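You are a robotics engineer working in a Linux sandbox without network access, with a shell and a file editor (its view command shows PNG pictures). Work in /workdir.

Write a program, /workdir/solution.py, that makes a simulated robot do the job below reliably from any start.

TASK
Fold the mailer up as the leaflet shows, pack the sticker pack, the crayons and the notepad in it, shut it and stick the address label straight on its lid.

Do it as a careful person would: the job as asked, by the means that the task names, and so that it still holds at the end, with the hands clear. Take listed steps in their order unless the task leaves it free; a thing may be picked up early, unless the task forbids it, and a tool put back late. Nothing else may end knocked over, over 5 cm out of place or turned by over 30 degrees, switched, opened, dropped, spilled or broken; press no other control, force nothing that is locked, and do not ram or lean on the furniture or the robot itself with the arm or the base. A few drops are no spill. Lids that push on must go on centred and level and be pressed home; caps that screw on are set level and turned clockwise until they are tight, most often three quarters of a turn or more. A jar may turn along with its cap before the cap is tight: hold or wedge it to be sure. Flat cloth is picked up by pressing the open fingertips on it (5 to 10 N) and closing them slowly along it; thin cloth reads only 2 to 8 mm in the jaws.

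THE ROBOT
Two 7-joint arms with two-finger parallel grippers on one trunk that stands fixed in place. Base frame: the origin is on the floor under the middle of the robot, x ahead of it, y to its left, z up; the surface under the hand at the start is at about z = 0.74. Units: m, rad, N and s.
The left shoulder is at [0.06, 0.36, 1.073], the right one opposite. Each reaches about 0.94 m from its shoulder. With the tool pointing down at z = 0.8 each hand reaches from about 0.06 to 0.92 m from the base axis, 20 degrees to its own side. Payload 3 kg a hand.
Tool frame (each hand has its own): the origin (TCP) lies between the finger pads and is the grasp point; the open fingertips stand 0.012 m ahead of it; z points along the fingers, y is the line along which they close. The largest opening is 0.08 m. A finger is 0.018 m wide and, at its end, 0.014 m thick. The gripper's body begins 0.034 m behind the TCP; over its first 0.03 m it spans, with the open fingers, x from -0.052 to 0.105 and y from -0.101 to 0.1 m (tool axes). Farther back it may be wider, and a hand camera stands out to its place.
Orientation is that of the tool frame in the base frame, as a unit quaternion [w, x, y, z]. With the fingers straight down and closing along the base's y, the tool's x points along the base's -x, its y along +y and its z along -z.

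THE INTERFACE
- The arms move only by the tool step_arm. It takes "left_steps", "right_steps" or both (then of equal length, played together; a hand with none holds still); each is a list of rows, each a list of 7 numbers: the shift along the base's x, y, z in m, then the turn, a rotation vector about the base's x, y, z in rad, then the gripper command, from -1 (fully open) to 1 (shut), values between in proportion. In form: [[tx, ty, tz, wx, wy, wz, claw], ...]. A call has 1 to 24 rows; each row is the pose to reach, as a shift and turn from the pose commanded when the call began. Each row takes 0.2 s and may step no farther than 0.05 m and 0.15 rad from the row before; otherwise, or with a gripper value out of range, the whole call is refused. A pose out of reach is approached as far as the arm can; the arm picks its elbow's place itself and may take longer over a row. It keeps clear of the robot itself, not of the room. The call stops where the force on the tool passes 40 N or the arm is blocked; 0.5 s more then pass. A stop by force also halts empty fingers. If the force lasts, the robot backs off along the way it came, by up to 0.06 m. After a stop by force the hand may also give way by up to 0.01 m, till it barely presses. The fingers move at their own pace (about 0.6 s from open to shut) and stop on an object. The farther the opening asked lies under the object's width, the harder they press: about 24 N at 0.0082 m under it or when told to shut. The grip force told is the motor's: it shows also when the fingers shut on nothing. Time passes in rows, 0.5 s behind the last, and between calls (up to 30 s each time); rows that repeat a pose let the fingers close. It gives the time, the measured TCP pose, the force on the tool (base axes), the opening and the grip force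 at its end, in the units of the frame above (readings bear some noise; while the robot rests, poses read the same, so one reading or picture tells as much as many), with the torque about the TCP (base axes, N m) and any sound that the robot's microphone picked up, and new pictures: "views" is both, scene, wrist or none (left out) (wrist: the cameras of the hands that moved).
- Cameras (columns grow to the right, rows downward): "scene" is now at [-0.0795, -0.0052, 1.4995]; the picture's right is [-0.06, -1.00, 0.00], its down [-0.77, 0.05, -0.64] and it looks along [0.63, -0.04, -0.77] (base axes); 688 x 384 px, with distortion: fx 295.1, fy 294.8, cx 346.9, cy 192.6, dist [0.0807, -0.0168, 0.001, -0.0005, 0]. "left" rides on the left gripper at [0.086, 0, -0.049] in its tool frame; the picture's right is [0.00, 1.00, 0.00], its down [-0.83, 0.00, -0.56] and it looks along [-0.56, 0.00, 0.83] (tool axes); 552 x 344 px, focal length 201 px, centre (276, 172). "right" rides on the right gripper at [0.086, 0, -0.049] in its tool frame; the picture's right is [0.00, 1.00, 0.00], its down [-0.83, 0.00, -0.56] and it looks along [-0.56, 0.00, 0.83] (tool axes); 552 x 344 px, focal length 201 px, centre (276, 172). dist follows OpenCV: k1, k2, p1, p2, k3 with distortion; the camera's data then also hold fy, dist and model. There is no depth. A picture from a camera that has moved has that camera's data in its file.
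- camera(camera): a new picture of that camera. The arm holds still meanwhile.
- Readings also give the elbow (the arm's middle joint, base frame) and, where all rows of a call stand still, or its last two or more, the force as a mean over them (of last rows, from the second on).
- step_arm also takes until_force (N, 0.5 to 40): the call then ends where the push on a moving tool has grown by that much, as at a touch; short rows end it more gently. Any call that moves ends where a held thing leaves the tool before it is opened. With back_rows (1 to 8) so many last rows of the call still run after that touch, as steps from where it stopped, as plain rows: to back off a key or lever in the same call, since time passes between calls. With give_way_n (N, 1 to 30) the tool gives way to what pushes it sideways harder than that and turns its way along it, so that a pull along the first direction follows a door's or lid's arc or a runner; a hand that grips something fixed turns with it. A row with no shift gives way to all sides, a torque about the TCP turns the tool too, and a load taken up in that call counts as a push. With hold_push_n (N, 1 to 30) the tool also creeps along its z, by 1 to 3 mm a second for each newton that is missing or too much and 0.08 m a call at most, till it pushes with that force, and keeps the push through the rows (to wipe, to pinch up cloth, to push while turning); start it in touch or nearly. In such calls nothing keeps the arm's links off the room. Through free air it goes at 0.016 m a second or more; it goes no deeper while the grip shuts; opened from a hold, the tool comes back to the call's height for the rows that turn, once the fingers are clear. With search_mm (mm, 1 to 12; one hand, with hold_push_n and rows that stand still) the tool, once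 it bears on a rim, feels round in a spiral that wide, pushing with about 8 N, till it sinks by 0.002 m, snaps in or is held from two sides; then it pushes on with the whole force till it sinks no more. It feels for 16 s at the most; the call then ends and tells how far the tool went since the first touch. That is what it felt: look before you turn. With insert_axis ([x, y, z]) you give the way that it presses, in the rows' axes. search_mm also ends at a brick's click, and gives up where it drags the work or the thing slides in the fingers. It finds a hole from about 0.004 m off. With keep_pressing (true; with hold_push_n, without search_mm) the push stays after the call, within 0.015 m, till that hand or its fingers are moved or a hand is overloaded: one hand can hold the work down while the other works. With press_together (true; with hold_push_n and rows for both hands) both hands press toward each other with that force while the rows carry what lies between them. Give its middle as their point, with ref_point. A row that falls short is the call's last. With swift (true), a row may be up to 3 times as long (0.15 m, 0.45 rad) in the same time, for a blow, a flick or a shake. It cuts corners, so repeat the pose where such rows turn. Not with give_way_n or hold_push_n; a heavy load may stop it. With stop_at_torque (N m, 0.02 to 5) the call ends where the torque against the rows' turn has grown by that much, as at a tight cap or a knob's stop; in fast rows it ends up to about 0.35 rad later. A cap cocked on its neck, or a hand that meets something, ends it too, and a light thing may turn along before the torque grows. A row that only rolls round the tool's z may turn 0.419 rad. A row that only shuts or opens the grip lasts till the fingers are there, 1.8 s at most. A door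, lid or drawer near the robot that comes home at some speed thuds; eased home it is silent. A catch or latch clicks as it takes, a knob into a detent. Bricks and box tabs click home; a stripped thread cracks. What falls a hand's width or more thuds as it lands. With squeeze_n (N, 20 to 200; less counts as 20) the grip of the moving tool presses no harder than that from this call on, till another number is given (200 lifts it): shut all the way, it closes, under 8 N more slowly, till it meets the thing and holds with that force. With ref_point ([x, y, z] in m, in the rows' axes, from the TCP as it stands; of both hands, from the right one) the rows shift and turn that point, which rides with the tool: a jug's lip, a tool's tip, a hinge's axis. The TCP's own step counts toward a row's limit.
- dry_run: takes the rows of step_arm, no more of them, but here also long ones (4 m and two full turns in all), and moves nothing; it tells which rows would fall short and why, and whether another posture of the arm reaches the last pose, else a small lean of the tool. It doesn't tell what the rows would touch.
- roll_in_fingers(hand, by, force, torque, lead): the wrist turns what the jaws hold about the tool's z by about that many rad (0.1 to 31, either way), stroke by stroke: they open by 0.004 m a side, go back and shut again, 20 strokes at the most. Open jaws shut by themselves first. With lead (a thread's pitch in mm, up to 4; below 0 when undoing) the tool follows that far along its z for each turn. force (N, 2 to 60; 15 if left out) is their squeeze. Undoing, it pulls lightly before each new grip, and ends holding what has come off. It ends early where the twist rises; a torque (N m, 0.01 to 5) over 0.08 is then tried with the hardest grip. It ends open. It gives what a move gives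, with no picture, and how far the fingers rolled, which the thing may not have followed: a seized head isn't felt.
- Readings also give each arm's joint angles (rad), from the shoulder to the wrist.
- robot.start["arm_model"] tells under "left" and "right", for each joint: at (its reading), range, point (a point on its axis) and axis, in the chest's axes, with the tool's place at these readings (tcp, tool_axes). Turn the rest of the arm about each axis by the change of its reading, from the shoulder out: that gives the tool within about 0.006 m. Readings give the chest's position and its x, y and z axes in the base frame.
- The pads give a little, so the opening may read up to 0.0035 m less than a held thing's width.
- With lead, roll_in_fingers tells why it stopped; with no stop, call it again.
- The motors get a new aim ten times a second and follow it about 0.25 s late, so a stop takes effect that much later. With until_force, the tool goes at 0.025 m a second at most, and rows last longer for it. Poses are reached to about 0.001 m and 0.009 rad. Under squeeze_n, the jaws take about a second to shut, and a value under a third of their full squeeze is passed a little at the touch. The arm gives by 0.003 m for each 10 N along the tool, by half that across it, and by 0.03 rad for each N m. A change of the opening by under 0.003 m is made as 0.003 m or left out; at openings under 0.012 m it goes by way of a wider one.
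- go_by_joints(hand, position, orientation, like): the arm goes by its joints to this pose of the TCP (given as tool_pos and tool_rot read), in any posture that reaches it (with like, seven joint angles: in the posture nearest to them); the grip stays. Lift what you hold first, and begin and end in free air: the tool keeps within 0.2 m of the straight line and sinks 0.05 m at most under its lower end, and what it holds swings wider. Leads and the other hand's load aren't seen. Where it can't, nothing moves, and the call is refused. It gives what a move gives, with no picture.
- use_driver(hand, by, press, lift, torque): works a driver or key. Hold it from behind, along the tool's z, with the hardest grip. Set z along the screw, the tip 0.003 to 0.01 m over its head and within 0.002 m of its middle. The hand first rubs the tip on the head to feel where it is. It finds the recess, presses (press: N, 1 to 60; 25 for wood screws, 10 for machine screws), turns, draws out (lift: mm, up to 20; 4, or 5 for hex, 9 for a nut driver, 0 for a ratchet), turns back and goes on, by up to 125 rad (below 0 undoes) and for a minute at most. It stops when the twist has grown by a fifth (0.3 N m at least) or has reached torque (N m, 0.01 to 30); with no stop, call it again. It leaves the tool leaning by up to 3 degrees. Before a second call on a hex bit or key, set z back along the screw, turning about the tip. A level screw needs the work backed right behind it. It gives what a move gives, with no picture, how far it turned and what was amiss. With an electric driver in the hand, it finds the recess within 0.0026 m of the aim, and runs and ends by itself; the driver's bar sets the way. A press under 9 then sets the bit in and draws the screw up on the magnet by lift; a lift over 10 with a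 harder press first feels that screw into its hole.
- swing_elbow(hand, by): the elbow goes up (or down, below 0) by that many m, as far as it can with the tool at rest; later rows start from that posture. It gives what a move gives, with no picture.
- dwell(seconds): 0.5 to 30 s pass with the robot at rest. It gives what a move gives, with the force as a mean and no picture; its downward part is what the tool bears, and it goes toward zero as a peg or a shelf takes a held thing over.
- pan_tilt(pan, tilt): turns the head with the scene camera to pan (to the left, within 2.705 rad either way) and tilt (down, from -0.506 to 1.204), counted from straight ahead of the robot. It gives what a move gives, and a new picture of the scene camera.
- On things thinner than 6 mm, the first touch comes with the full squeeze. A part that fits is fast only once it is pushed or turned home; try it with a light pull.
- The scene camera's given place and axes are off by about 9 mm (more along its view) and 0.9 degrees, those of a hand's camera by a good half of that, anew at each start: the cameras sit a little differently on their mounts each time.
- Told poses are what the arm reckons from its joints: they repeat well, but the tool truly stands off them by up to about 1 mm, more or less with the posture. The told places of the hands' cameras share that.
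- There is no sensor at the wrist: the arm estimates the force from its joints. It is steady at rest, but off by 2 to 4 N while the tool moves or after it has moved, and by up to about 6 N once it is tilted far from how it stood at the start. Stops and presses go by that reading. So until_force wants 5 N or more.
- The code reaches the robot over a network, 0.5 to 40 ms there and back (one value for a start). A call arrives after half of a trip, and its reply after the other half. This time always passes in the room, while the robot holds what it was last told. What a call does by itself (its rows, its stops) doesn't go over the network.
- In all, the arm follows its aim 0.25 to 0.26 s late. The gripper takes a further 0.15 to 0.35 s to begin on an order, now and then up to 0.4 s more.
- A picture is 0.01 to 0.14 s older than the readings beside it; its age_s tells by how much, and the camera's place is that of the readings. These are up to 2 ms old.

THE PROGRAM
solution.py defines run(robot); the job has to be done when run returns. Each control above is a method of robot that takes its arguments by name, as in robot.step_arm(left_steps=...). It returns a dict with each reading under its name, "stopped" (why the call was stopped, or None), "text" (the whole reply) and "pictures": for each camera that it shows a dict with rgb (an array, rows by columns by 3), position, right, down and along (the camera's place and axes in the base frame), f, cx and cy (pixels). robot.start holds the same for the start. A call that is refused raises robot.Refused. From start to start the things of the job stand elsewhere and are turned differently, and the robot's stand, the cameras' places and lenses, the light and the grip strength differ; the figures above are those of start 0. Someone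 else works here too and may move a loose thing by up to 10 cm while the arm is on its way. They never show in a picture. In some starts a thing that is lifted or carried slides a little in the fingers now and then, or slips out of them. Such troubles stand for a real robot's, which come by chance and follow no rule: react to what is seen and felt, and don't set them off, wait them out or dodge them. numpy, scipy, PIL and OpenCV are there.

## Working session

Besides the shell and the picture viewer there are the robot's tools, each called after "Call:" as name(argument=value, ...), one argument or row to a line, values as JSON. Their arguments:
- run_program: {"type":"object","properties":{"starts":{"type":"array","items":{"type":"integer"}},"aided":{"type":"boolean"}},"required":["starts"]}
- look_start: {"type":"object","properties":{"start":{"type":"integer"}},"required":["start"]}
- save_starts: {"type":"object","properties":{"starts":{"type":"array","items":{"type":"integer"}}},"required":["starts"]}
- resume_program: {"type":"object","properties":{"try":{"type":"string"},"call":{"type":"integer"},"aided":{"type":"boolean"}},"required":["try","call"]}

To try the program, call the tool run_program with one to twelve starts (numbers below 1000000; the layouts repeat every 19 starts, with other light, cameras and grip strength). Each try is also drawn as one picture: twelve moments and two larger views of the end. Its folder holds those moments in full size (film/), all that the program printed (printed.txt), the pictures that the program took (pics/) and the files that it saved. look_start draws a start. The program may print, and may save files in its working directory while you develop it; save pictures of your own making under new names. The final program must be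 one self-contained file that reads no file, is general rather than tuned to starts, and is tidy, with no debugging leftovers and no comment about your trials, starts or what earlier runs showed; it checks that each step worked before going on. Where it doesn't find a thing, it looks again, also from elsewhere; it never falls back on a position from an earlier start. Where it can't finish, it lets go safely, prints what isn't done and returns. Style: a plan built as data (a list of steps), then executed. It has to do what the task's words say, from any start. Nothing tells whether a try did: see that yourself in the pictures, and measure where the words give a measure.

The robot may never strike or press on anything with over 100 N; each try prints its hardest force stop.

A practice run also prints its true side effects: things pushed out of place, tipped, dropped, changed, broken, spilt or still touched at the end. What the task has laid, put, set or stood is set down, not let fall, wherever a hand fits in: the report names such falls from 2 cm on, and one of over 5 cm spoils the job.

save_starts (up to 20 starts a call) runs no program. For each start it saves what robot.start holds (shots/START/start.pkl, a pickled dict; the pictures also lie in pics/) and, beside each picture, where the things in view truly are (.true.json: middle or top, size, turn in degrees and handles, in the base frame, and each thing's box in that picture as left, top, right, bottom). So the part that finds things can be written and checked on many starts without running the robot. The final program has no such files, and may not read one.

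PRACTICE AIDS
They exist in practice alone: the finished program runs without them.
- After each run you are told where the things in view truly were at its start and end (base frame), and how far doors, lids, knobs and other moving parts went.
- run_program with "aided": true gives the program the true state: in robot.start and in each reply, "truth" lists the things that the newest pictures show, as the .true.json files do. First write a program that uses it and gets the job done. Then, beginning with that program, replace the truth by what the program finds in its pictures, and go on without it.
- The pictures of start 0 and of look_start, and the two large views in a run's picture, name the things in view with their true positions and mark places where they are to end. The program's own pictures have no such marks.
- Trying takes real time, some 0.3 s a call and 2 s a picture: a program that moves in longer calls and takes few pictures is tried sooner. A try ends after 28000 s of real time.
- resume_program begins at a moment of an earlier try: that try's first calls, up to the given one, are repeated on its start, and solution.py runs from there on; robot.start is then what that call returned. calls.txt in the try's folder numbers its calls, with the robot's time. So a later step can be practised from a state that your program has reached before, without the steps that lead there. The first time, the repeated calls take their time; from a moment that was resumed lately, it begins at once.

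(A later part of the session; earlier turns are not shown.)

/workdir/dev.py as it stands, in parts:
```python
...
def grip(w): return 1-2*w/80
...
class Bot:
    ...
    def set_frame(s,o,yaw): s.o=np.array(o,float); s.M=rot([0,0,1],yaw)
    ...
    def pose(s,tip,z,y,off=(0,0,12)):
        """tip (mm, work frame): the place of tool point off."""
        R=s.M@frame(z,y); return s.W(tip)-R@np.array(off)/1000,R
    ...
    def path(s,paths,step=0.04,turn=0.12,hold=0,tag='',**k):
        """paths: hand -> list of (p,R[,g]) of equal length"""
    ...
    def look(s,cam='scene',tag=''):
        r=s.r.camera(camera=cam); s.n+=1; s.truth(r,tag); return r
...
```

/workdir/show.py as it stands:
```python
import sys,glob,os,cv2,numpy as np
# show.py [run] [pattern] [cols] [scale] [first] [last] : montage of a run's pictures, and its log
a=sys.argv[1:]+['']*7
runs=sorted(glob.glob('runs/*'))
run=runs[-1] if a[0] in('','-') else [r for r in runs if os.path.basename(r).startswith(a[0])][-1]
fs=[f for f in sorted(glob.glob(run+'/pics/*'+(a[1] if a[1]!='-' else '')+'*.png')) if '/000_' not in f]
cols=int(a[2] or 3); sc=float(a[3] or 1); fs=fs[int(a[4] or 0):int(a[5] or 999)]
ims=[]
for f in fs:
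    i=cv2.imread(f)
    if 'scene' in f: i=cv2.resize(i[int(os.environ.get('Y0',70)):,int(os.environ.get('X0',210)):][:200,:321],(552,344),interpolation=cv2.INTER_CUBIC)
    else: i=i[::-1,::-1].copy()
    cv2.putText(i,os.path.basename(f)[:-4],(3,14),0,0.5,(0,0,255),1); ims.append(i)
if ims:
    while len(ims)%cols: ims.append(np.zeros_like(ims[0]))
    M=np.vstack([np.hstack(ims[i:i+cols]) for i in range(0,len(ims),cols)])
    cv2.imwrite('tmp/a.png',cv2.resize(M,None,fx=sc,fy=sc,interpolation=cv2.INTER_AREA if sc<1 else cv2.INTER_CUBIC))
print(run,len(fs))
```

View /workdir/tmp/a.png

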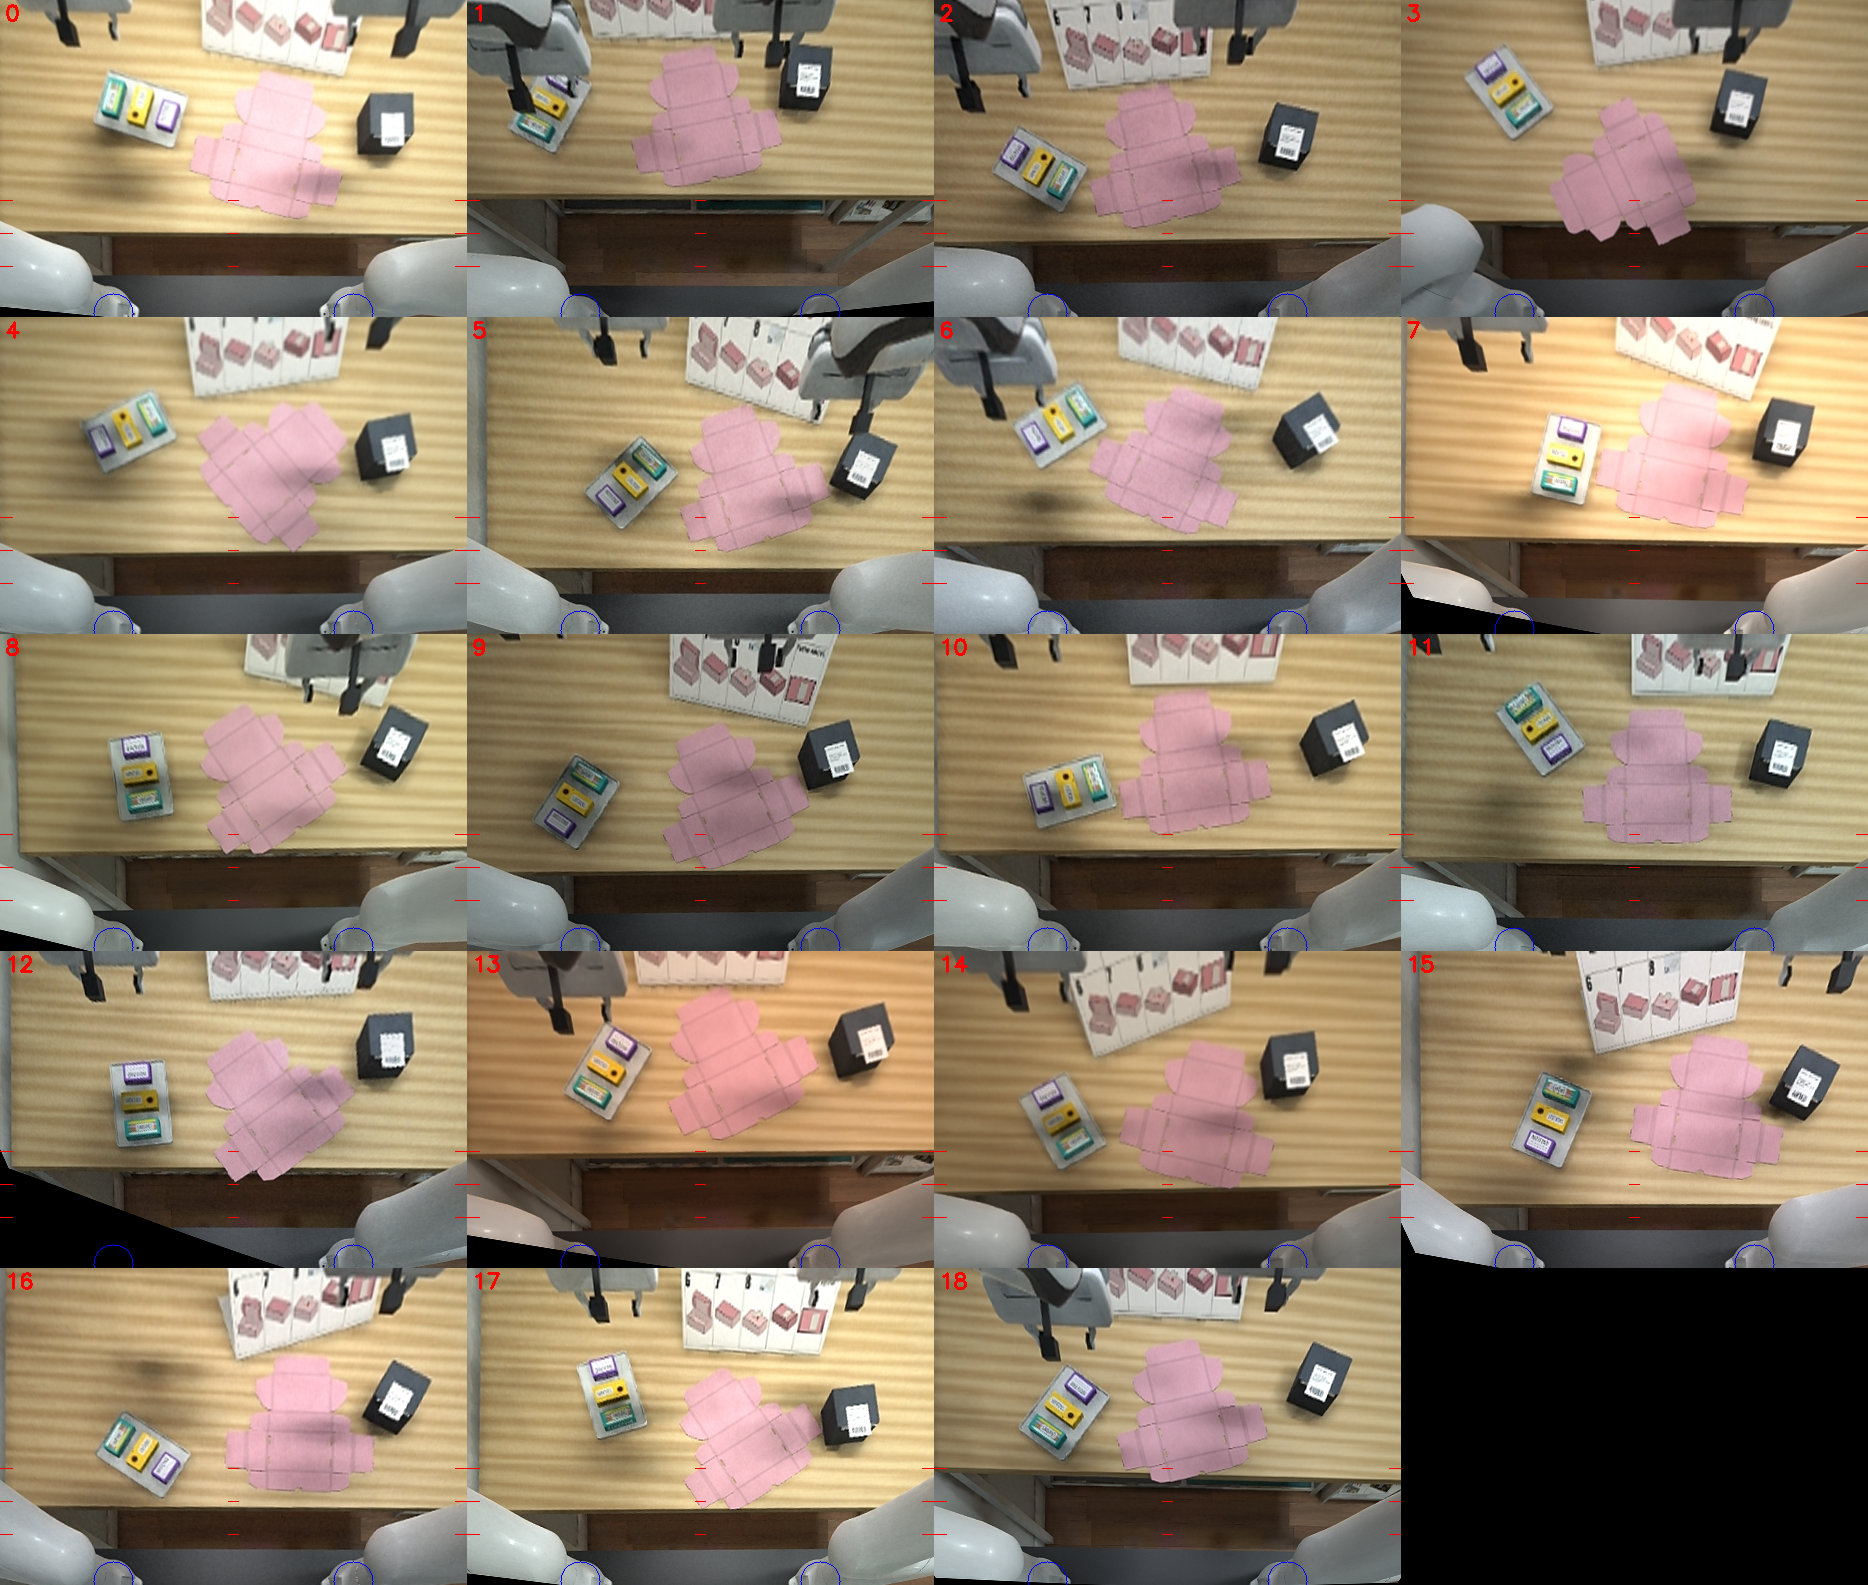

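```bash
cd /workdir && ls && cat dev.py && cat solution.py && cat rr.sh
```

```text
__pycache__
dev.py
pics
rr.sh
runs
shots
show.py
solution.py
start0
tmp
tools_montage.py
viz.py
import numpy as np, json, os, pickle
from scipy.spatial.transform import Rotation as Rot
HANDS=('left','right')
def q2R(q): return Rot.from_quat([q[1],q[2],q[3],q[0]]).as_matrix()
def unit(v): v=np.array(v,float); return v/np.linalg.norm(v)
def frame(z, y):
    z=unit(z); y=np.array(y,float); y=unit(y-z*(y@z))
    return np.column_stack([np.cross(y,z),y,z])
def rot(axis,deg): return Rot.from_rotvec(unit(axis)*np.radians(deg)).as_matrix()
def grip(w): return 1-2*w/80
DOWN=np.array([[-1.,0,0],[0,1,0],[0,0,-1]])
def split(R):
    z=R[:,2]; ax=np.cross([0,0,-1],z); n=np.linalg.norm(ax)
    tilt=ax/n*np.arctan2(n,-z[2]) if n>1e-9 else np.zeros(3)
    T=Rot.from_rotvec(-tilt).as_matrix()@R@DOWN.T
    psi=(np.degrees(np.arctan2(T[1,0],T[0,0]))+100)%360-100
    return tilt,psi
def join(tilt,psi): return Rot.from_rotvec(tilt).as_matrix()@rot([0,0,1],psi)@DOWN
def blend(R0,R1,t):
    (a,p),(b,q)=split(R0),split(R1)
    if np.linalg.norm(Rot.from_matrix(R1@R0.T).as_rotvec())<0.5: q=p+(q-p+180)%360-180
    return join(a+(b-a)*t,p+(q-p)*t)
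def turn_between(R0,R1):
    Rs=[blend(R0,R1,t) for t in np.linspace(0,1,9)]
    return 8*max(np.linalg.norm(Rot.from_matrix(b@a.T).as_rotvec()) for a,b in zip(Rs,Rs[1:]))
class Bot:
    def __init__(s, robot):
        s.r=robot; s.last=robot.start
        s.p={h:np.array(robot.start[h+'_tool_pos']) for h in HANDS}
        s.R={h:q2R(robot.start[h+'_tool_rot']) for h in HANDS}
        s.g={h:(-1 if robot.start[h+'_opening']>0.075 else 1 if robot.start[h+'_opening']<0.006 else grip(1000*robot.start[h+"_opening"])) for h in HANDS}
        s.o=np.zeros(3); s.M=np.eye(3); s.n=0
        s.logf=open('log.txt','w')
    def log(s,*a): print(*a,file=s.logf,flush=True)
    def set_frame(s,o,yaw): s.o=np.array(o,float); s.M=rot([0,0,1],yaw)
    def W(s,p): return s.o+s.M@(np.array(p,float)/1000)
    def L(s,p): return s.M.T@(np.array(p,float)-s.o)*1000
    def sync(s,h):
        s.p[h]=np.array(s.last[h+'_tool_pos']); s.R[h]=q2R(s.last[h+'_tool_rot'])
    def tip(s,h): return s.L(np.array(s.last[h+'_tool_pos'])+q2R(s.last[h+'_tool_rot'])[:,2]*0.012)
    def force(s,h): return s.M.T@np.array(s.last[h+'_wrist_force'])
    def state(s):
        f=lambda v:','.join(f'{x:.1f}' for x in v)
        return ' | '.join(f"{h[0]} {f(s.tip(h))} F {f(s.force(h))} o{s.last[h+'_opening']*1000:.0f}" for h in HANDS)
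    def pose(s,tip,z,y,off=(0,0,12)):
        """tip (mm, work frame): the place of tool point off."""
        R=s.M@frame(z,y); return s.W(tip)-R@np.array(off)/1000,R
    def poseR(s,tip,R,off=(0,0,12)):
        R=s.M@R; return s.W(tip)-R@np.array(off)/1000,R
    def path(s,paths,step=0.04,turn=0.12,hold=0,tag='',**k):
        """paths: hand -> list of (p,R[,g]) of equal length"""
        rows={h:[] for h in paths}; cur={h:(s.p[h],s.R[h],s.g[h]) for h in paths}
        for i in range(len(next(iter(paths.values())))):
            n=1; seg={}
            for h in paths:
                w=paths[h][i]; p0,R0,g0=cur[h]
                d=w[0]-p0; r=w[1]; g=w[2] if len(w)>2 else g0
                n=max(n,int(np.ceil(np.linalg.norm(d)/step)),int(np.ceil(turn_between(R0,r)/turn)))
                seg[h]=(p0,R0,d,r,g); cur[h]=(w[0],w[1],g)
            for h,(p0,R0,d,r,g) in seg.items():
                rows[h]+=[(p0+d*j/n,blend(R0,r,j/n),g) for j in range(1,n+1)]
        for h in rows: rows[h]+=[rows[h][-1]]*hold
        N=len(next(iter(rows.values())))
        views=k.pop('views',None)
        for a in range(0,N,24):
            arg={}
            for h in rows:
                arg[h+'_steps']=[[*map(float,p-s.p[h]),*map(float,Rot.from_matrix(R@s.R[h].T).as_rotvec()),float(g)] for p,R,g in rows[h][a:a+24]]
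            if views and a+24>=N: arg['views']=views
            prev=s.last; s.last=s.r.step_arm(**arg,**k); s.n+=1
            for h in rows: s.p[h],s.R[h],s.g[h]=rows[h][a:a+24][-1]
            t=s.last['text']; extra=[l for l in t.split('\n') if not l.startswith(('time','left_','right_','chest','head pan','stopped','stops so far')) and 'joints allow' not in l]
            s.log(s.n,tag,f"t={s.last['time']}",s.state(),(s.last['stopped'] or '').split(';')[0].replace('the force on the tool changed by as much as was asked','touch').replace('stopped in ',''),' '.join(extra)[:300])
            if 'out of reach' in t: raise SystemExit('out of reach')
            if s.last['stopped'] and 'limit' in s.last['stopped']: s.log('     elbows',prev['left_elbow'],s.last['left_elbow'],prev['right_elbow'],s.last['right_elbow'])
            if s.last['stopped'] or 'hold_push_n' in k:
                for h in rows: s.sync(h)
                if s.last['stopped']: break
        return s.last
    def go(s,h,pose,g=None,**k):
        return s.path({h:[tuple(pose)+((g,) if g is not None else ())]},**k)
    def shift(s,h,d,g=None,**k):
        return s.go(h,(s.p[h]+s.M@np.array(d,float)/1000,s.R[h]),g,**k)
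    def look(s,cam='scene',tag=''):
        r=s.r.camera(camera=cam); s.n+=1; s.truth(r,tag); return r
    def truth(s,r,tag=''):
        T=r.get('truth') or []
        if isinstance(T,dict): T=T.get('things',T)
        o=[]
        for t in T:
            if 'now' in t and abs(t['now'])>0.25: o.append(f"{''.join(w[0] for w in t['name'].split()[1:]).upper()}={t['now']:.1f}")
            elif t['name']=='mailer': o.append(f"mailer {np.round(s.L(t['centre']))} yaw {t['yaw']} tilt {t['tilt']}")
        s.log('   truth',tag,' '.join(o))
import sys; sys.path.insert(0,'/workdir')
from dev import *
def run(robot):
    b=Bot(robot)
    b.set_frame([0.471,-0.109,0.74],-103)
    def P(y,z,roll,w):
        """y,z: the far bottom edge of the inner finger"""
        l=np.radians(roll); return b.pose([35,y,z],[0,-np.sin(l),-np.cos(l)],[0,1,0],off=(0,w/2+14,12))+(grip(w),)
    h='right'
    b.path({h:[P(-26,40,0,80)]})
    b.path({h:[P(-26,8,-0.7,80)]},hold=1)
    b.path({h:[P(-26,-1,-0.7,80)]},step=0.002,hold=2,tag='press')
    b.look(h)
    b.path({h:[P(-31,-1,-0.7,70)]},step=0.002,hold=4,tag='close')
    b.look(h)
    b.path({h:[P(-31,-1,3,70)]},turn=0.02,hold=1,tag='roll')
    b.look(h)
    b.path({h:[P(-33,-1,8,66)]},turn=0.02,hold=1,tag='roll')
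    b.look(h)
    b.path({h:[P(-35,-1,14,62)]},turn=0.02,hold=1,tag='roll')
    b.look(h)
    b.path({h:[P(-37,-1,20,56)]},turn=0.02,hold=1,tag='roll')
    b.look(h)
    b.path({h:[P(-40,-1,25,46)]},turn=0.02,hold=1,tag='roll')
    b.look(h)
    b.path({h:[P(-42,0,25,35)]},turn=0.02,hold=2,tag='roll')
    b.look(h)
    b.path({h:[P(-42,0,15,20)]},turn=0.02,hold=2,tag='roll')
    b.look(h)
    b.path({h:[P(-42,3,15,20)]},turn=0.02,hold=2,tag='roll')
    b.path({h:[P(-22,3,15,60)]},step=0.01,hold=2,tag='open')
    b.look(h)
#!/bin/bash
# rr.sh pattern cols scale logskip
cd /workdir; python3 show.py - "${1:--}" ${2:-3} ${3:-0.8} ${5:-0} ${6:-999}; tail -n +${4:-1} $(ls -d runs/* | tail -1)/log.txt; date +%T
```

View /workdir/start0/pics/000_scene.png

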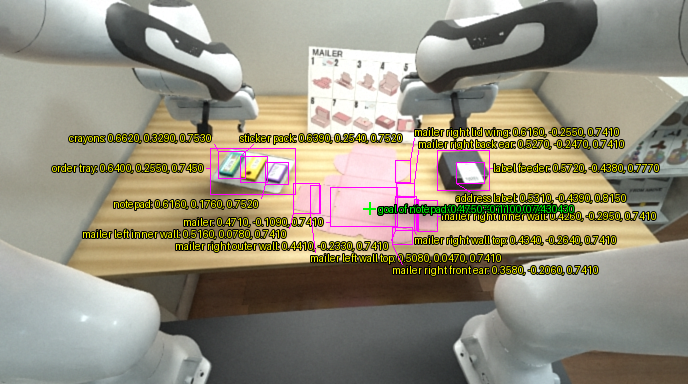

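```bash
cd /workdir && python3 -c "
import pickle,json,numpy as np
s=pickle.load(open('shots/0/start.pkl','rb'))
print(s.keys())
print(json.dumps(s['arm_model'],default=lambda x:np.array(x).tolist())[:3500])
for i in range(19):
    s=pickle.load(open(f'shots/{i}/start.pkl','rb'))
    print(i,s['chest position'],np.round(s['chest axes'],3).tolist(),s['left_tool_pos'],s['right_tool_pos'],s['head pan, tilt'])
"; cat viz.py show.py
```

```text
dict_keys(['stopped', 'text', 'time', 'left_tool_pos', 'left_tool_rot', 'left_wrist_force', 'left_torque', 'left_opening', 'left_grip_force', 'left_joint angles', 'left_elbow', 'right_tool_pos', 'right_tool_rot', 'right_wrist_force', 'right_torque', 'right_opening', 'right_grip_force', 'right_joint angles', 'right_elbow', 'chest position', 'chest axes', 'head pan, tilt', 'pictures', 'arm_model'])
{"left": {"at": [0.11292, 0.0089, 0.05812, 2.29808, -0.00052, 0.83706, 0.17034], "range": [[-2.86234, 2.86234], [-1.72788, 1.72788], [-2.86234, 2.86234], [0.10472, 3.03687], [-2.86234, 2.86234], [-0.57596, 3.12414], [-3.64774, 2.07694]], "point": [[0.06, 0.36, 0.0], [0.06, 0.36, 0.0], [0.0628, 0.3597, 0.316], [0.1441, 0.3456, 0.3153], [0.4791, 0.2876, 0.1186], [0.4791, 0.2876, 0.1186], [0.5655, 0.2727, 0.0114]], "axis": [[0.0, 0.0, -1.0], [0.1128, 0.9936, 0.0], [-0.0088, 0.001, -1.0], [0.1703, 0.9854, -0.0005], [-0.7302, 0.1265, 0.6714], [0.1706, 0.9853, -0.0001], [0.0024, -0.0003, 1.0]], "slides": [false, false, false, false, false, false, false], "tcp": [0.5653, 0.2727, -0.0886], "tool_axes": [[-1.0, 0.0012, 0.0024], [0.0012, 1.0, 0.0003], [-0.0024, 0.0003, -1.0]]}, "right": {"at": [0.12793, -0.35605, 0.10751, 2.48273, 0.04555, 1.01194, 0.20647], "range": [[-2.86234, 2.86234], [-1.72788, 1.72788], [-2.86234, 2.86234], [0.10472, 3.03687], [-2.86234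, 2.86234], [-0.57596, 3.12414], [-3.64774, 2.07694]], "point": [[0.06, -0.36, 0.0], [0.06, -0.36, 0.0], [-0.0493, -0.3741, 0.2962], [0.0259, -0.3555, 0.3248], [0.3868, -0.2765, 0.1916], [0.3868, -0.2765, 0.1916], [0.4731, -0.2585, 0.0847]], "axis": [[0.0, 0.0, 1.0], [-0.1276, 0.9918, 0.0], [-0.3458, -0.0445, 0.9373], [-0.2266, 0.9733, -0.0374], [0.8308, 0.1731, -0.5289], [-0.2033, 0.9791, 0.0012], [0.0012, 0.0015, -1.0]], "slides": [false, false, false, false, false, false, false], "tcp": [0.4732, -0.2583, -0.0153], "tool_axes": [[-1.0, 0.0017, -0.0012], [0.0017, 1.0, 0.0015], [0.0012, 0.0015, -1.0]]}}
0 [0.0, -0.0002, 1.0728] [[1.0, 0.0, 0.0], [0.0, 1.0, 0.0], [0.0, 0.0, 1.0]] [0.5653, 0.2728, 0.9845] [0.4732, -0.2583, 1.0578] [-0.061, 0.881]
1 [-0.0001, -0.0, 1.073] [[1.0, 0.0, 0.0], [-0.0, 1.0, 0.0], [0.0, 0.0, 1.0]] [0.4461, 0.2885, 1.0319] [0.5338, -0.1191, 1.0245] [0.066, 0.81]
2 [-0.0001, -0.0, 1.0729] [[1.0, 0.0, 0.0], [-0.0, 1.0, 0.0], [0.0, 0.0, 1.0]] [0.4324, 0.31, 1.0295] [0.5161, -0.1115, 1.0235] [0.024, 0.909]
3 [0.0001, 0.0, 1.0729] [[1.0, 0.0, 0.0], [-0.0, 1.0, 0.0], [0.0, 0.0, 1.0]] [0.3136, 0.6948, 0.9929] [0.5333, -0.1705, 1.011] [-0.038, 0.89]
4 [0.0001, 0.0, 1.073] [[1.0, 0.0, 0.0], [0.0, 1.0, 0.0], [0.0, 0.0, 1.0]] [0.6207, 0.3163, 1.0434] [0.5222, -0.2288, 1.0511] [-0.033, 0.874]
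5 [0.0001, 0.0, 1.0729] [[1.0, 0.0, 0.0], [-0.0, 1.0, 0.0], [0.0, 0.0, 1.0]] [0.5498, 0.1488, 1.0059] [0.4487, -0.288, 0.9882] [-0.089, 0.939]
6 [-0.0001, 0.0001, 1.0731] [[1.0, 0.0, 0.0], [0.0, 1.0, 0.0], [0.0, 0.0, 1.0]] [0.4909, 0.3073, 0.9914] [0.6729, -0.1573, 1.0481] [0.059, 0.852]
7 [-0.0, -0.0001, 1.0729] [[1.0, 0.0, 0.0], [-0.0, 1.0, 0.0], [0.0, 0.0, 1.0]] [0.4857, 0.2281, 1.0589] [0.6345, -0.2634, 1.0777] [-0.162, 0.874]
8 [-0.0, 0.0001, 1.0731] [[1.0, 0.0, 0.0], [0.0, 1.0, 0.0], [0.0, 0.0, 1.0]] [0.5546, 0.1856, 1.0801] [0.4734, -0.2052, 1.0231] [-0.206, 0.871]
9 [0.0, 0.0001, 1.0731] [[1.0, 0.0, 0.0], [-0.0, 1.0, 0.0], [0.0, 0.0, 1.0]] [0.5801, 0.2958, 1.0469] [0.5703, -0.1155, 1.0118] [0.072, 0.932]
10 [-0.0001, -0.0001, 1.073] [[1.0, 0.0, 0.0], [-0.0, 1.0, 0.0], [0.0, 0.0, 1.0]] [0.5148, 0.2495, 1.0474] [0.6366, -0.1789, 1.0548] [0.021, 0.901]
11 [-0.0, -0.0, 1.0732] [[1.0, 0.0, 0.0], [-0.0, 1.0, 0.0], [0.0, 0.0, 1.0]] [0.5359, 0.2965, 1.0693] [0.6156, -0.1812, 0.9786] [-0.012, 0.815]
12 [0.0001, -0.0, 1.0731] [[1.0, 0.0, 0.0], [0.0, 1.0, 0.0], [0.0, 0.0, 1.0]] [0.5437, 0.2034, 1.0039] [0.5854, -0.2556, 0.9924] [-0.323, 0.75]
13 [0.0, -0.0002, 1.073] [[1.0, 0.0, 0.0], [-0.0, 1.0, 0.0], [0.0, 0.0, 1.0]] [0.4906, 0.2073, 1.0058] [0.5726, -0.2306, 1.0842] [-0.126, 0.843]
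14 [0.0001, 0.0001, 1.0729] [[1.0, 0.0, 0.0], [0.0, 1.0, 0.0], [0.0, 0.0, 1.0]] [0.4924, 0.2244, 1.0364] [0.501, -0.1497, 1.0678] [0.009, 0.944]
15 [0.0001, -0.0, 1.073] [[1.0, 0.0, 0.0], [-0.0, 1.0, 0.0], [0.0, 0.0, 1.0]] [0.6215, 0.1242, 1.0064] [0.5302, -0.3229, 1.0301] [-0.141, 0.939]
16 [0.0001, -0.0001, 1.073] [[1.0, 0.0, 0.0], [0.0, 1.0, 0.0], [0.0, 0.0, 1.0]] [0.6697, 0.1769, 1.0453] [0.5332, -0.2521, 1.0354] [-0.051, 0.934]
17 [-0.0, -0.0002, 1.0731] [[1.0, 0.0, 0.0], [-0.0, 1.0, 0.0], [0.0, 0.0, 1.0]] [0.5829, 0.1724, 0.9976] [0.6171, -0.2946, 0.9844] [-0.087, 0.89]
18 [0.0, 0.0001, 1.0729] [[1.0, 0.0, 0.0], [-0.0, 1.0, 0.0], [0.0, 0.0, 1.0]] [0.4872, 0.1894, 1.0004] [0.5896, -0.1926, 1.0015] [-0.01, 0.866]
import cv2, json, numpy as np
def loadpic(base):
    c=json.load(open(base+'.json')); c={k:(np.array(v) if isinstance(v,list) else v) for k,v in c.items()}
    c['rgb']=cv2.imread(base+'.png')[:,:,::-1].copy(); return c
def project(c,P):
    d=np.asarray(P,float)-c['position']; z=d@c['along']; x=d@c['right']/z; y=d@c['down']/z
    if 'dist' in c:
        k1,k2,p1,p2,k3=c['dist']; r=x*x+y*y; g=1+k1*r+k2*r*r+k3*r**3
        x,y=x*g+2*p1*x*y+p2*(r+2*x*x), y*g+p1*(r+2*y*y)+2*p2*x*y
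    return np.stack([c['cx']+c['f']*x, c['cy']+c.get('fy',c['f'])*y],-1)
def rectify(c,o,yaw,xr,yr,res,z):
    xs=np.arange(xr[0],xr[1],res); ys=np.arange(yr[1],yr[0],-res)
    X,Y=np.meshgrid(xs,ys); ca,sa=np.cos(yaw),np.sin(yaw)
    P=np.stack([o[0]+ca*X-sa*Y,o[1]+sa*X+ca*Y,np.full_like(X,z)],-1)
    uv=project(c,P).astype(np.float32)
    return cv2.remap(c['rgb'],uv[...,0],uv[...,1],cv2.INTER_CUBIC)
def ray(c,uv):
    uv=np.asarray(uv,float); x=(uv[...,0]-c['cx'])/c['f']; y=(uv[...,1]-c['cy'])/c.get('fy',c['f'])
    if 'dist' in c:
        k1,k2,p1,p2,k3=c['dist']; x0,y0=x,y
        for _ in range(8):
            r=x*x+y*y; g=1+k1*r+k2*r*r+k3*r**3
            x,y=(x0-2*p1*x*y-p2*(r+2*x*x))/g,(y0-p1*(r+2*y*y)-2*p2*x*y)/g
    return x[...,None]*c['right']+y[...,None]*c['down']+c['along']
def back(c,uv,z):
    d=ray(c,uv); return c['position']+d*((z-c['position'][2])/d[...,2])[...,None]
import sys,glob,os,cv2,numpy as np
# show.py [run] [pattern] [cols] [scale] [first] [last] : montage of a run's pictures, and its log
a=sys.argv[1:]+['']*7
runs=sorted(glob.glob('runs/*'))
run=runs[-1] if a[0] in('','-') else [r for r in runs if os.path.basename(r).startswith(a[0])][-1]
fs=[f for f in sorted(glob.glob(run+'/pics/*'+(a[1] if a[1]!='-' else '')+'*.png')) if '/000_' not in f]
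cols=int(a[2] or 3); sc=float(a[3] or 1); fs=fs[int(a[4] or 0):int(a[5] or 999)]
ims=[]
for f in fs:
    i=cv2.imread(f)
    if 'scene' in f: i=cv2.resize(i[int(os.environ.get('Y0',70)):,int(os.environ.get('X0',210)):][:200,:321],(552,344),interpolation=cv2.INTER_CUBIC)
    else: i=i[::-1,::-1].copy()
    cv2.putText(i,os.path.basename(f)[:-4],(3,14),0,0.5,(0,0,255),1); ims.append(i)
if ims:
    while len(ims)%cols: ims.append(np.zeros_like(ims[0]))
    M=np.vstack([np.hstack(ims[i:i+cols]) for i in range(0,len(ims),cols)])
    cv2.imwrite('tmp/a.png',cv2.resize(M,None,fx=sc,fy=sc,interpolation=cv2.INTER_AREA if sc<1 else cv2.INTER_CUBIC))
print(run,len(fs))
```

```bash
cd /workdir && cat >> dev.py <<'EOF'
    def things(s,cam='scene',tag=''):
        r=s.look(cam,tag); T=r.get('truth') or []
        return {t['name']:t for t in T}
    def refit(s,cam='scene',tag=''):
        T=s.things(cam,tag)
        if 'mailer' in T:
            c=T['mailer']['centre']; s.set_frame([c[0],c[1],0.74],T['mailer']['yaw'])
        return T
EOF
cat > solution.py <<'EOF'
import sys; sys.path.insert(0,'/workdir')
from dev import *
def run(robot):
    b=Bot(robot)
    b.set_frame([0.471,-0.109,0.74],-103)
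    def both(z): return {'left':[b.pose([-130,0,z],[0,0,-1],[-1,0,0])+(1,)],'right':[b.pose([130,0,z],[0,0,-1],[-1,0,0])+(1,)]}
    b.path(both(60))
    b.path(both(8),hold=1)
    b.path(both(0.5),step=0.003,hold=2,tag='press')
    b.set_frame([0.382,-0.06,0.74],-90)
    b.path(both(0.5),step=0.012,hold=2,tag='drag')
    b.path(both(60))
    b.set_frame([0.382,-0.06,0.74],-90)
    h='right'
    def P(y,z,lean,w):
        l=np.radians(lean); return b.pose([35,y,z],[0,np.sin(l),-np.cos(l)],[0,-1,0],off=(0,-w/2,12))+(grip(w),)
    def pinch(ang,w,s=34):
        a=np.radians(ang); d=np.array([0,-np.cos(a),np.sin(a)])
        return b.pose(np.array([35,-59,1.5])+s*d,-d,[0,-np.sin(a),-np.cos(a)],off=(0,0,0))+(grip(w),)
    b.path({'left':[b.pose([-330,80,200],[0,0,-1],[-1,0,0])],h:[P(-55,60,20,72)]})
    b.refit()
    b.path({h:[P(-55,8,20,72)]},hold=1)
    b.path({h:[P(-55,-0.5,20,72)]},step=0.003,hold=2,tag='press')
    b.path({h:[P(-55,-0.5,20,59)]},hold=4,tag='close')
    b.look(h)
    b.path({h:[P(-55,-0.5,0,58)]},turn=0.05,hold=1,tag='roll')
    b.look(h)
    b.path({h:[P(-56,4,-22,57)]},turn=0.05,hold=1,tag='roll')
    b.look(h)
    b.path({h:[P(-56,8,-22,76)]},hold=3,tag='open')
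    b.look(h)
    b.path({h:[P(-56,30,-10,76)]})
    b.path({h:[pinch(65,76,40)]})
    b.look(h)
    b.path({h:[pinch(65,40,34)]},hold=2)
    b.look(h)
    b.path({h:[pinch(65,0,34)]},hold=4)
    b.look(h)
    for a in (65,90,105,120):
        b.path({h:[pinch(x,0) for x in np.linspace(max(a-25,65),a,4)]},hold=2,tag=f'fold {a}')
        b.look(h)
        b.path({h:[pinch(a,60)]},hold=4,tag='open')
        b.look(h)
        if a==120: break
        b.path({h:[pinch(a,0)]},hold=4,tag='shut')
    robot.dwell(seconds=20)
    b.look(h)
    b.path({h:[pinch(120,60,120)]})
    b.look()
EOF
```

```text
(no output)
```

Call:
run_program(
  starts=[0],
  aided=true,
)

```text
start 0: the program ran to its end; ended at 77 s after 47 calls; force stops 0; side effects: none; picture: runs/017_start0/film.png
truly, at the start (base frame, m): mailer middle [0.471, -0.109, 0.741], turned -103.0 degrees; sticker pack middle [0.639, 0.254, 0.752], turned -17.0 degrees; mailer inside top [0.475, -0.11, 0.743], turned -103.0 degrees; crayons middle [0.662, 0.329, 0.753], turned -15.0 degrees; notepad middle [0.616, 0.176, 0.752], turned -18.0 degrees; address label middle [0.531, -0.439, 0.815], turned -89.0 degrees; order tray middle [0.64, 0.255, 0.745], turned -17.0 degrees; mailer left inner wall middle [0.516, 0.078, 0.741], turned to 0.0 degrees (shut 90.0, open 0.0); mailer right wall top middle [0.434, -0.264, 0.741], turned to 0.0 degrees (shut 90.0, open 0.0); mailer right outer wall middle [0.441, -0.233, 0.741], turned to -0.0 degrees (shut 90.0, open 0.0); mailer right back ear middle [0.527, -0.247, 0.741], turned to 0.0 degrees (shut 90.0, open 0.0); mailer right inner wall middle [0.426, -0.295, 0.741], turned to 0.0 degrees (shut 90.0, open 0.0); mailer left wall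 top middle [0.508, 0.047, 0.741], turned to 0.0 degrees (shut 90.0, open 0.0); mailer right front ear middle [0.358, -0.206, 0.741], turned to -0.0 degrees (shut 90.0, open 0.0); mailer right lid wing middle [0.616, -0.255, 0.741], turned to 0.0 degrees (shut 90.0, open 0.0); label feeder middle [0.572, -0.438, 0.777], turned -89.0 degrees
truly, at the end (base frame, m): mailer middle [0.419, -0.067, 0.742], turned -95.0 degrees; sticker pack middle [0.639, 0.254, 0.752], turned -17.0 degrees; mailer inside top [0.423, -0.068, 0.743], turned -95.0 degrees; crayons middle [0.662, 0.329, 0.753], turned -15.0 degrees; notepad middle [0.616, 0.176, 0.752], turned -18.0 degrees; address label middle [0.531, -0.439, 0.815], turned -89.0 degrees; mailer front wall middle [0.332, -0.059, 0.742], turned to 0.4 degrees (shut 90.0, open 0.0); mailer right outer wall middle [0.407, -0.194, 0.742], turned to 0.1 degrees (shut 90.0, open 0.0); mailer back wall middle [0.507, -0.075, 0.741], turned to 0.0 degrees (shut 90.0, open 0.0); mailer right front ear middle [0.322, -0.179, 0.742], turned to 0.1 degrees (shut 90.0, open 0.0); mailer right wall top middle [0.404, -0.226, 0.742], turned to 0.4 degrees (shut 90.0, open 0.0); mailer right back ear middle [0.494, -0.196, 0.742], turned to 0.1 degrees (shut 90.0, open 0.0); mailer right inner wall middle [0.401, -0.258, 0.742], turned to -0.0 degrees (shut 90.0, open 0.0); mailer left outer wall middle [0.431, 0.06, 0.742], turned to 0.2 degrees (shut 90.0, open 0.0); mailer left front ear middle [0.345, 0.062, 0.742], turned to 0.4 degrees (shut 90.0, open 0.0); mailer left back ear middle [0.517, 0.045, 0.742], turned to 0.0 degrees (shut 90.0, open 0.0)
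truly, parts that move: mailer left inner wall turns from 90 (shut) to 0 (open) degrees: 0 at the start, 0 to 0 on the way, -0 at the end; mailer right wall top turns from 90 (shut) to 0 (open) degrees: 0 at the start, 0 to 0.5 on the way, 0.4 at the end; mailer right outer wall turns from 90 (shut) to 0 (open) degrees: -0 at the start, -0 to 0.6 on the way, 0.1 at the end; mailer right back ear turns from 90 (shut) to 0 (open) degrees: 0 at the start, 0 to 0.1 on the way, 0.1 at the end; mailer right inner wall turns from 90 (shut) to 0 (open) degrees: 0 at the start, 0 to 0 on the way, -0 at the end; mailer left wall top turns from 90 (shut) to 0 (open) degrees: 0 at the start, 0 to 0.5 on the way, 0.4 at the end; mailer right front ear turns from 90 (shut) to 0 (open) degrees: -0 at the start, -0 to 0.1 on the way, 0.1 at the end; mailer right lid wing turns from 90 (shut) to 0 (open) degrees: 0 at the start, 0 to 0.1 on the way, 0.1 at the end
```

```bash
cd /workdir && ./rr.sh - 5 0.6 1
```

```text
runs/017_start0 18
1  t=2.9 l -130.6,-0.7,60.5 F -0.6,-0.4,-0.5 o0 | r 130.0,-0.5,59.9 F -0.4,0.3,-0.5 o0  
2  t=4.8 l -129.7,0.3,8.0 F -1.4,0.3,1.3 o0 | r 130.3,-0.4,7.9 F 0.1,-0.3,-0.4 o0  
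3 press t=6.3 l -130.0,0.1,2.6 F -2.0,-2.2,5.5 o0 | r 130.3,-0.2,3.5 F 1.4,-2.5,8.6 o0  
4 drag t=9.4 l -130.0,0.0,2.7 F 1.2,0.4,4.7 o0 | r 130.0,0.9,3.4 F 4.6,3.5,9.1 o0  
5  t=11.1 l -130.3,0.4,59.8 F -0.7,-0.2,1.7 o0 | r 129.9,0.8,60.5 F 0.9,1.4,-0.8 o0  
6  t=15.1 l -329.3,80.4,200.0 F -1.0,-0.5,0.8 o0 | r 34.8,-88.5,47.4 F 1.2,-0.1,0.8 o72  
   truth  mailer [ 7. 25.  2.] yaw -96.0 tilt 0 RWT=0.5 LWT=0.5
8  t=16.2 l -340.6,20.2,199.9 F -1.2,-0.9,0.7 o0 | r 35.5,-88.8,-4.6 F 1.1,1.1,0.2 o72  
9 press t=17.8 l -340.5,20.0,199.9 F -1.3,-0.7,0.7 o0 | r 35.2,-88.9,-9.8 F 3.6,0.2,10.7 o72  
10 close t=19.8 l -340.5,20.0,200.0 F -0.8,-1.5,0.4 o0 | r 35.1,-84.8,-8.0 F 1.5,-5.4,9.2 o63  
   truth  mailer [-1. -1.  2.] yaw -96.0 tilt 0 LWT=0.5
12 roll t=21.9 l -340.5,20.0,200.0 F -0.3,-1.8,-0.4 o0 | r 34.5,-83.7,2.8 F 2.8,-2.7,7.6 o60  
   truth  mailer [-1.  2.  1.] yaw -96.0 tilt 0 FW=6.0 LWT=0.5
14 roll t=24.2 l -340.5,20.1,199.9 F -0.8,-2.3,-0.1 o0 | r 34.5,-80.1,17.5 F 1.2,1.5,7.9 o56  
   truth  mailer [-0.  4.  1.] yaw -96.0 tilt 0 ROW=0.6 LWT=0.5
16 open t=25.6 l -340.4,20.1,199.9 F -0.7,-0.2,-0.5 o0 | r 35.5,-91.0,22.8 F 0.8,0.6,2.0 o76  
   truth  mailer [-0.  3.  2.] yaw -96.0 tilt 0 ROW=0.5 LWT=0.5
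18  t=26.5 l -340.4,20.2,199.8 F -0.7,0.2,-0.1 o0 | r 35.3,-93.1,36.9 F 1.2,0.1,-2.5 o76  
19  t=28.2 l -340.5,20.2,199.9 F -0.6,0.6,-0.4 o0 | r 35.2,-70.8,26.6 F 0.7,1.9,-0.6 o76  
   truth  mailer [-0.  3.  2.] yaw -96.0 tilt 0 ROW=0.5 LWT=0.5
21  t=29.3 l -340.4,20.1,199.9 F -0.6,0.8,-0.4 o0 | r 35.0,-68.4,20.9 F 0.8,1.9,0.2 o40  
   truth  mailer [-1.  6.  2.] yaw -96.0 tilt 0 ROW=0.4 LWT=0.5
23  t=31.2 l -340.5,20.2,199.9 F -0.6,0.8,-0.4 o0 | r 35.0,-68.4,20.9 F 0.6,1.7,0.2 o0  
   truth  mailer [-1.  6.  2.] yaw -96.0 tilt 0 ROW=0.4 LWT=0.5
25 fold 65 t=33.0 l -340.5,20.2,199.9 F -0.6,0.7,-0.4 o0 | r 35.0,-68.4,20.9 F 0.5,1.7,0.2 o0  
   truth  mailer [-1.  6.  2.] yaw -96.0 tilt 0 ROW=0.4 LWT=0.5
27 open t=35.1 l -340.5,20.2,199.9 F -0.6,0.8,-0.4 o0 | r 34.9,-68.0,21.9 F 1.0,2.4,2.6 o60  
   truth  mailer [-1.  5.  2.] yaw -96.0 tilt 0 ROW=0.3 LWT=0.5
29 shut t=37.6 l -340.5,20.2,199.9 F -1.0,0.7,-0.7 o0 | r 35.6,-68.1,20.9 F 1.4,1.4,0.5 o0  
30 fold 90 t=40.0 l -340.4,20.2,199.9 F -1.7,0.4,0.2 o0 | r 35.5,-59.0,23.3 F 0.5,0.3,-0.8 o0  
   truth  mailer [-1.  5.  2.] yaw -96.0 tilt 0 ROW=0.3 LWT=0.5
32 open t=42.1 l -340.5,20.1,199.9 F -1.4,0.4,0.2 o0 | r 35.4,-59.0,23.3 F 0.4,0.2,-0.9 o60  
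   truth  mailer [-1.  5.  2.] yaw -96.0 tilt 0 ROW=0.3 LWT=0.5
34 shut t=44.4 l -340.5,20.2,199.9 F -1.4,0.4,0.2 o0 | r 35.4,-59.0,23.3 F 0.2,0.2,-0.9 o0  
35 fold 105 t=46.9 l -340.5,20.2,199.9 F -2.5,-1.0,0.2 o0 | r 34.9,-52.9,22.8 F 0.3,-0.4,0.3 o0  
   truth  mailer [-1.  5.  2.] yaw -96.0 tilt 0 ROW=0.3 LWT=0.5
37 open t=49.0 l -340.5,20.2,199.9 F -2.5,-1.0,0.3 o0 | r 34.8,-52.9,22.8 F 0.5,-0.5,0.1 o60  
   truth  mailer [-1.  5.  2.] yaw -96.0 tilt 0 ROW=0.3 LWT=0.5
39 shut t=51.2 l -340.5,20.2,199.9 F -2.3,-0.9,0.2 o0 | r 34.8,-52.9,22.8 F 0.5,-0.6,0.1 o0  
40 fold 120 t=53.7 l -340.5,20.2,199.9 F -0.4,-2.2,0.8 o0 | r 35.3,-47.4,20.5 F 0.6,0.3,-0.9 o0  
   truth  mailer [-1.  5.  2.] yaw -96.0 tilt 0 ROW=0.3 LWT=0.5
42 open t=55.8 l -340.5,20.0,200.0 F -0.6,-1.5,-0.2 o0 | r 34.6,-47.7,23.6 F 0.5,-3.2,10.1 o59  
   truth  mailer [-1. 12.  1.] yaw -96.0 tilt 0 FW=0.4 LFE=0.4 LWT=0.4
   truth  mailer [-1. 12.  1.] yaw -96.0 tilt 0 FW=0.4 LFE=0.4 LWT=0.4
45  t=77.5 l -340.4,20.2,199.8 F -0.5,-1.6,-0.2 o0 | r 35.5,-5.1,95.2 F -0.5,-0.6,-2.6 o60  
   truth  mailer [-1. 12.  2.] yaw -95.0 tilt 0 FW=0.4 RWT=0.4 LFE=0.4
10:31:32
```

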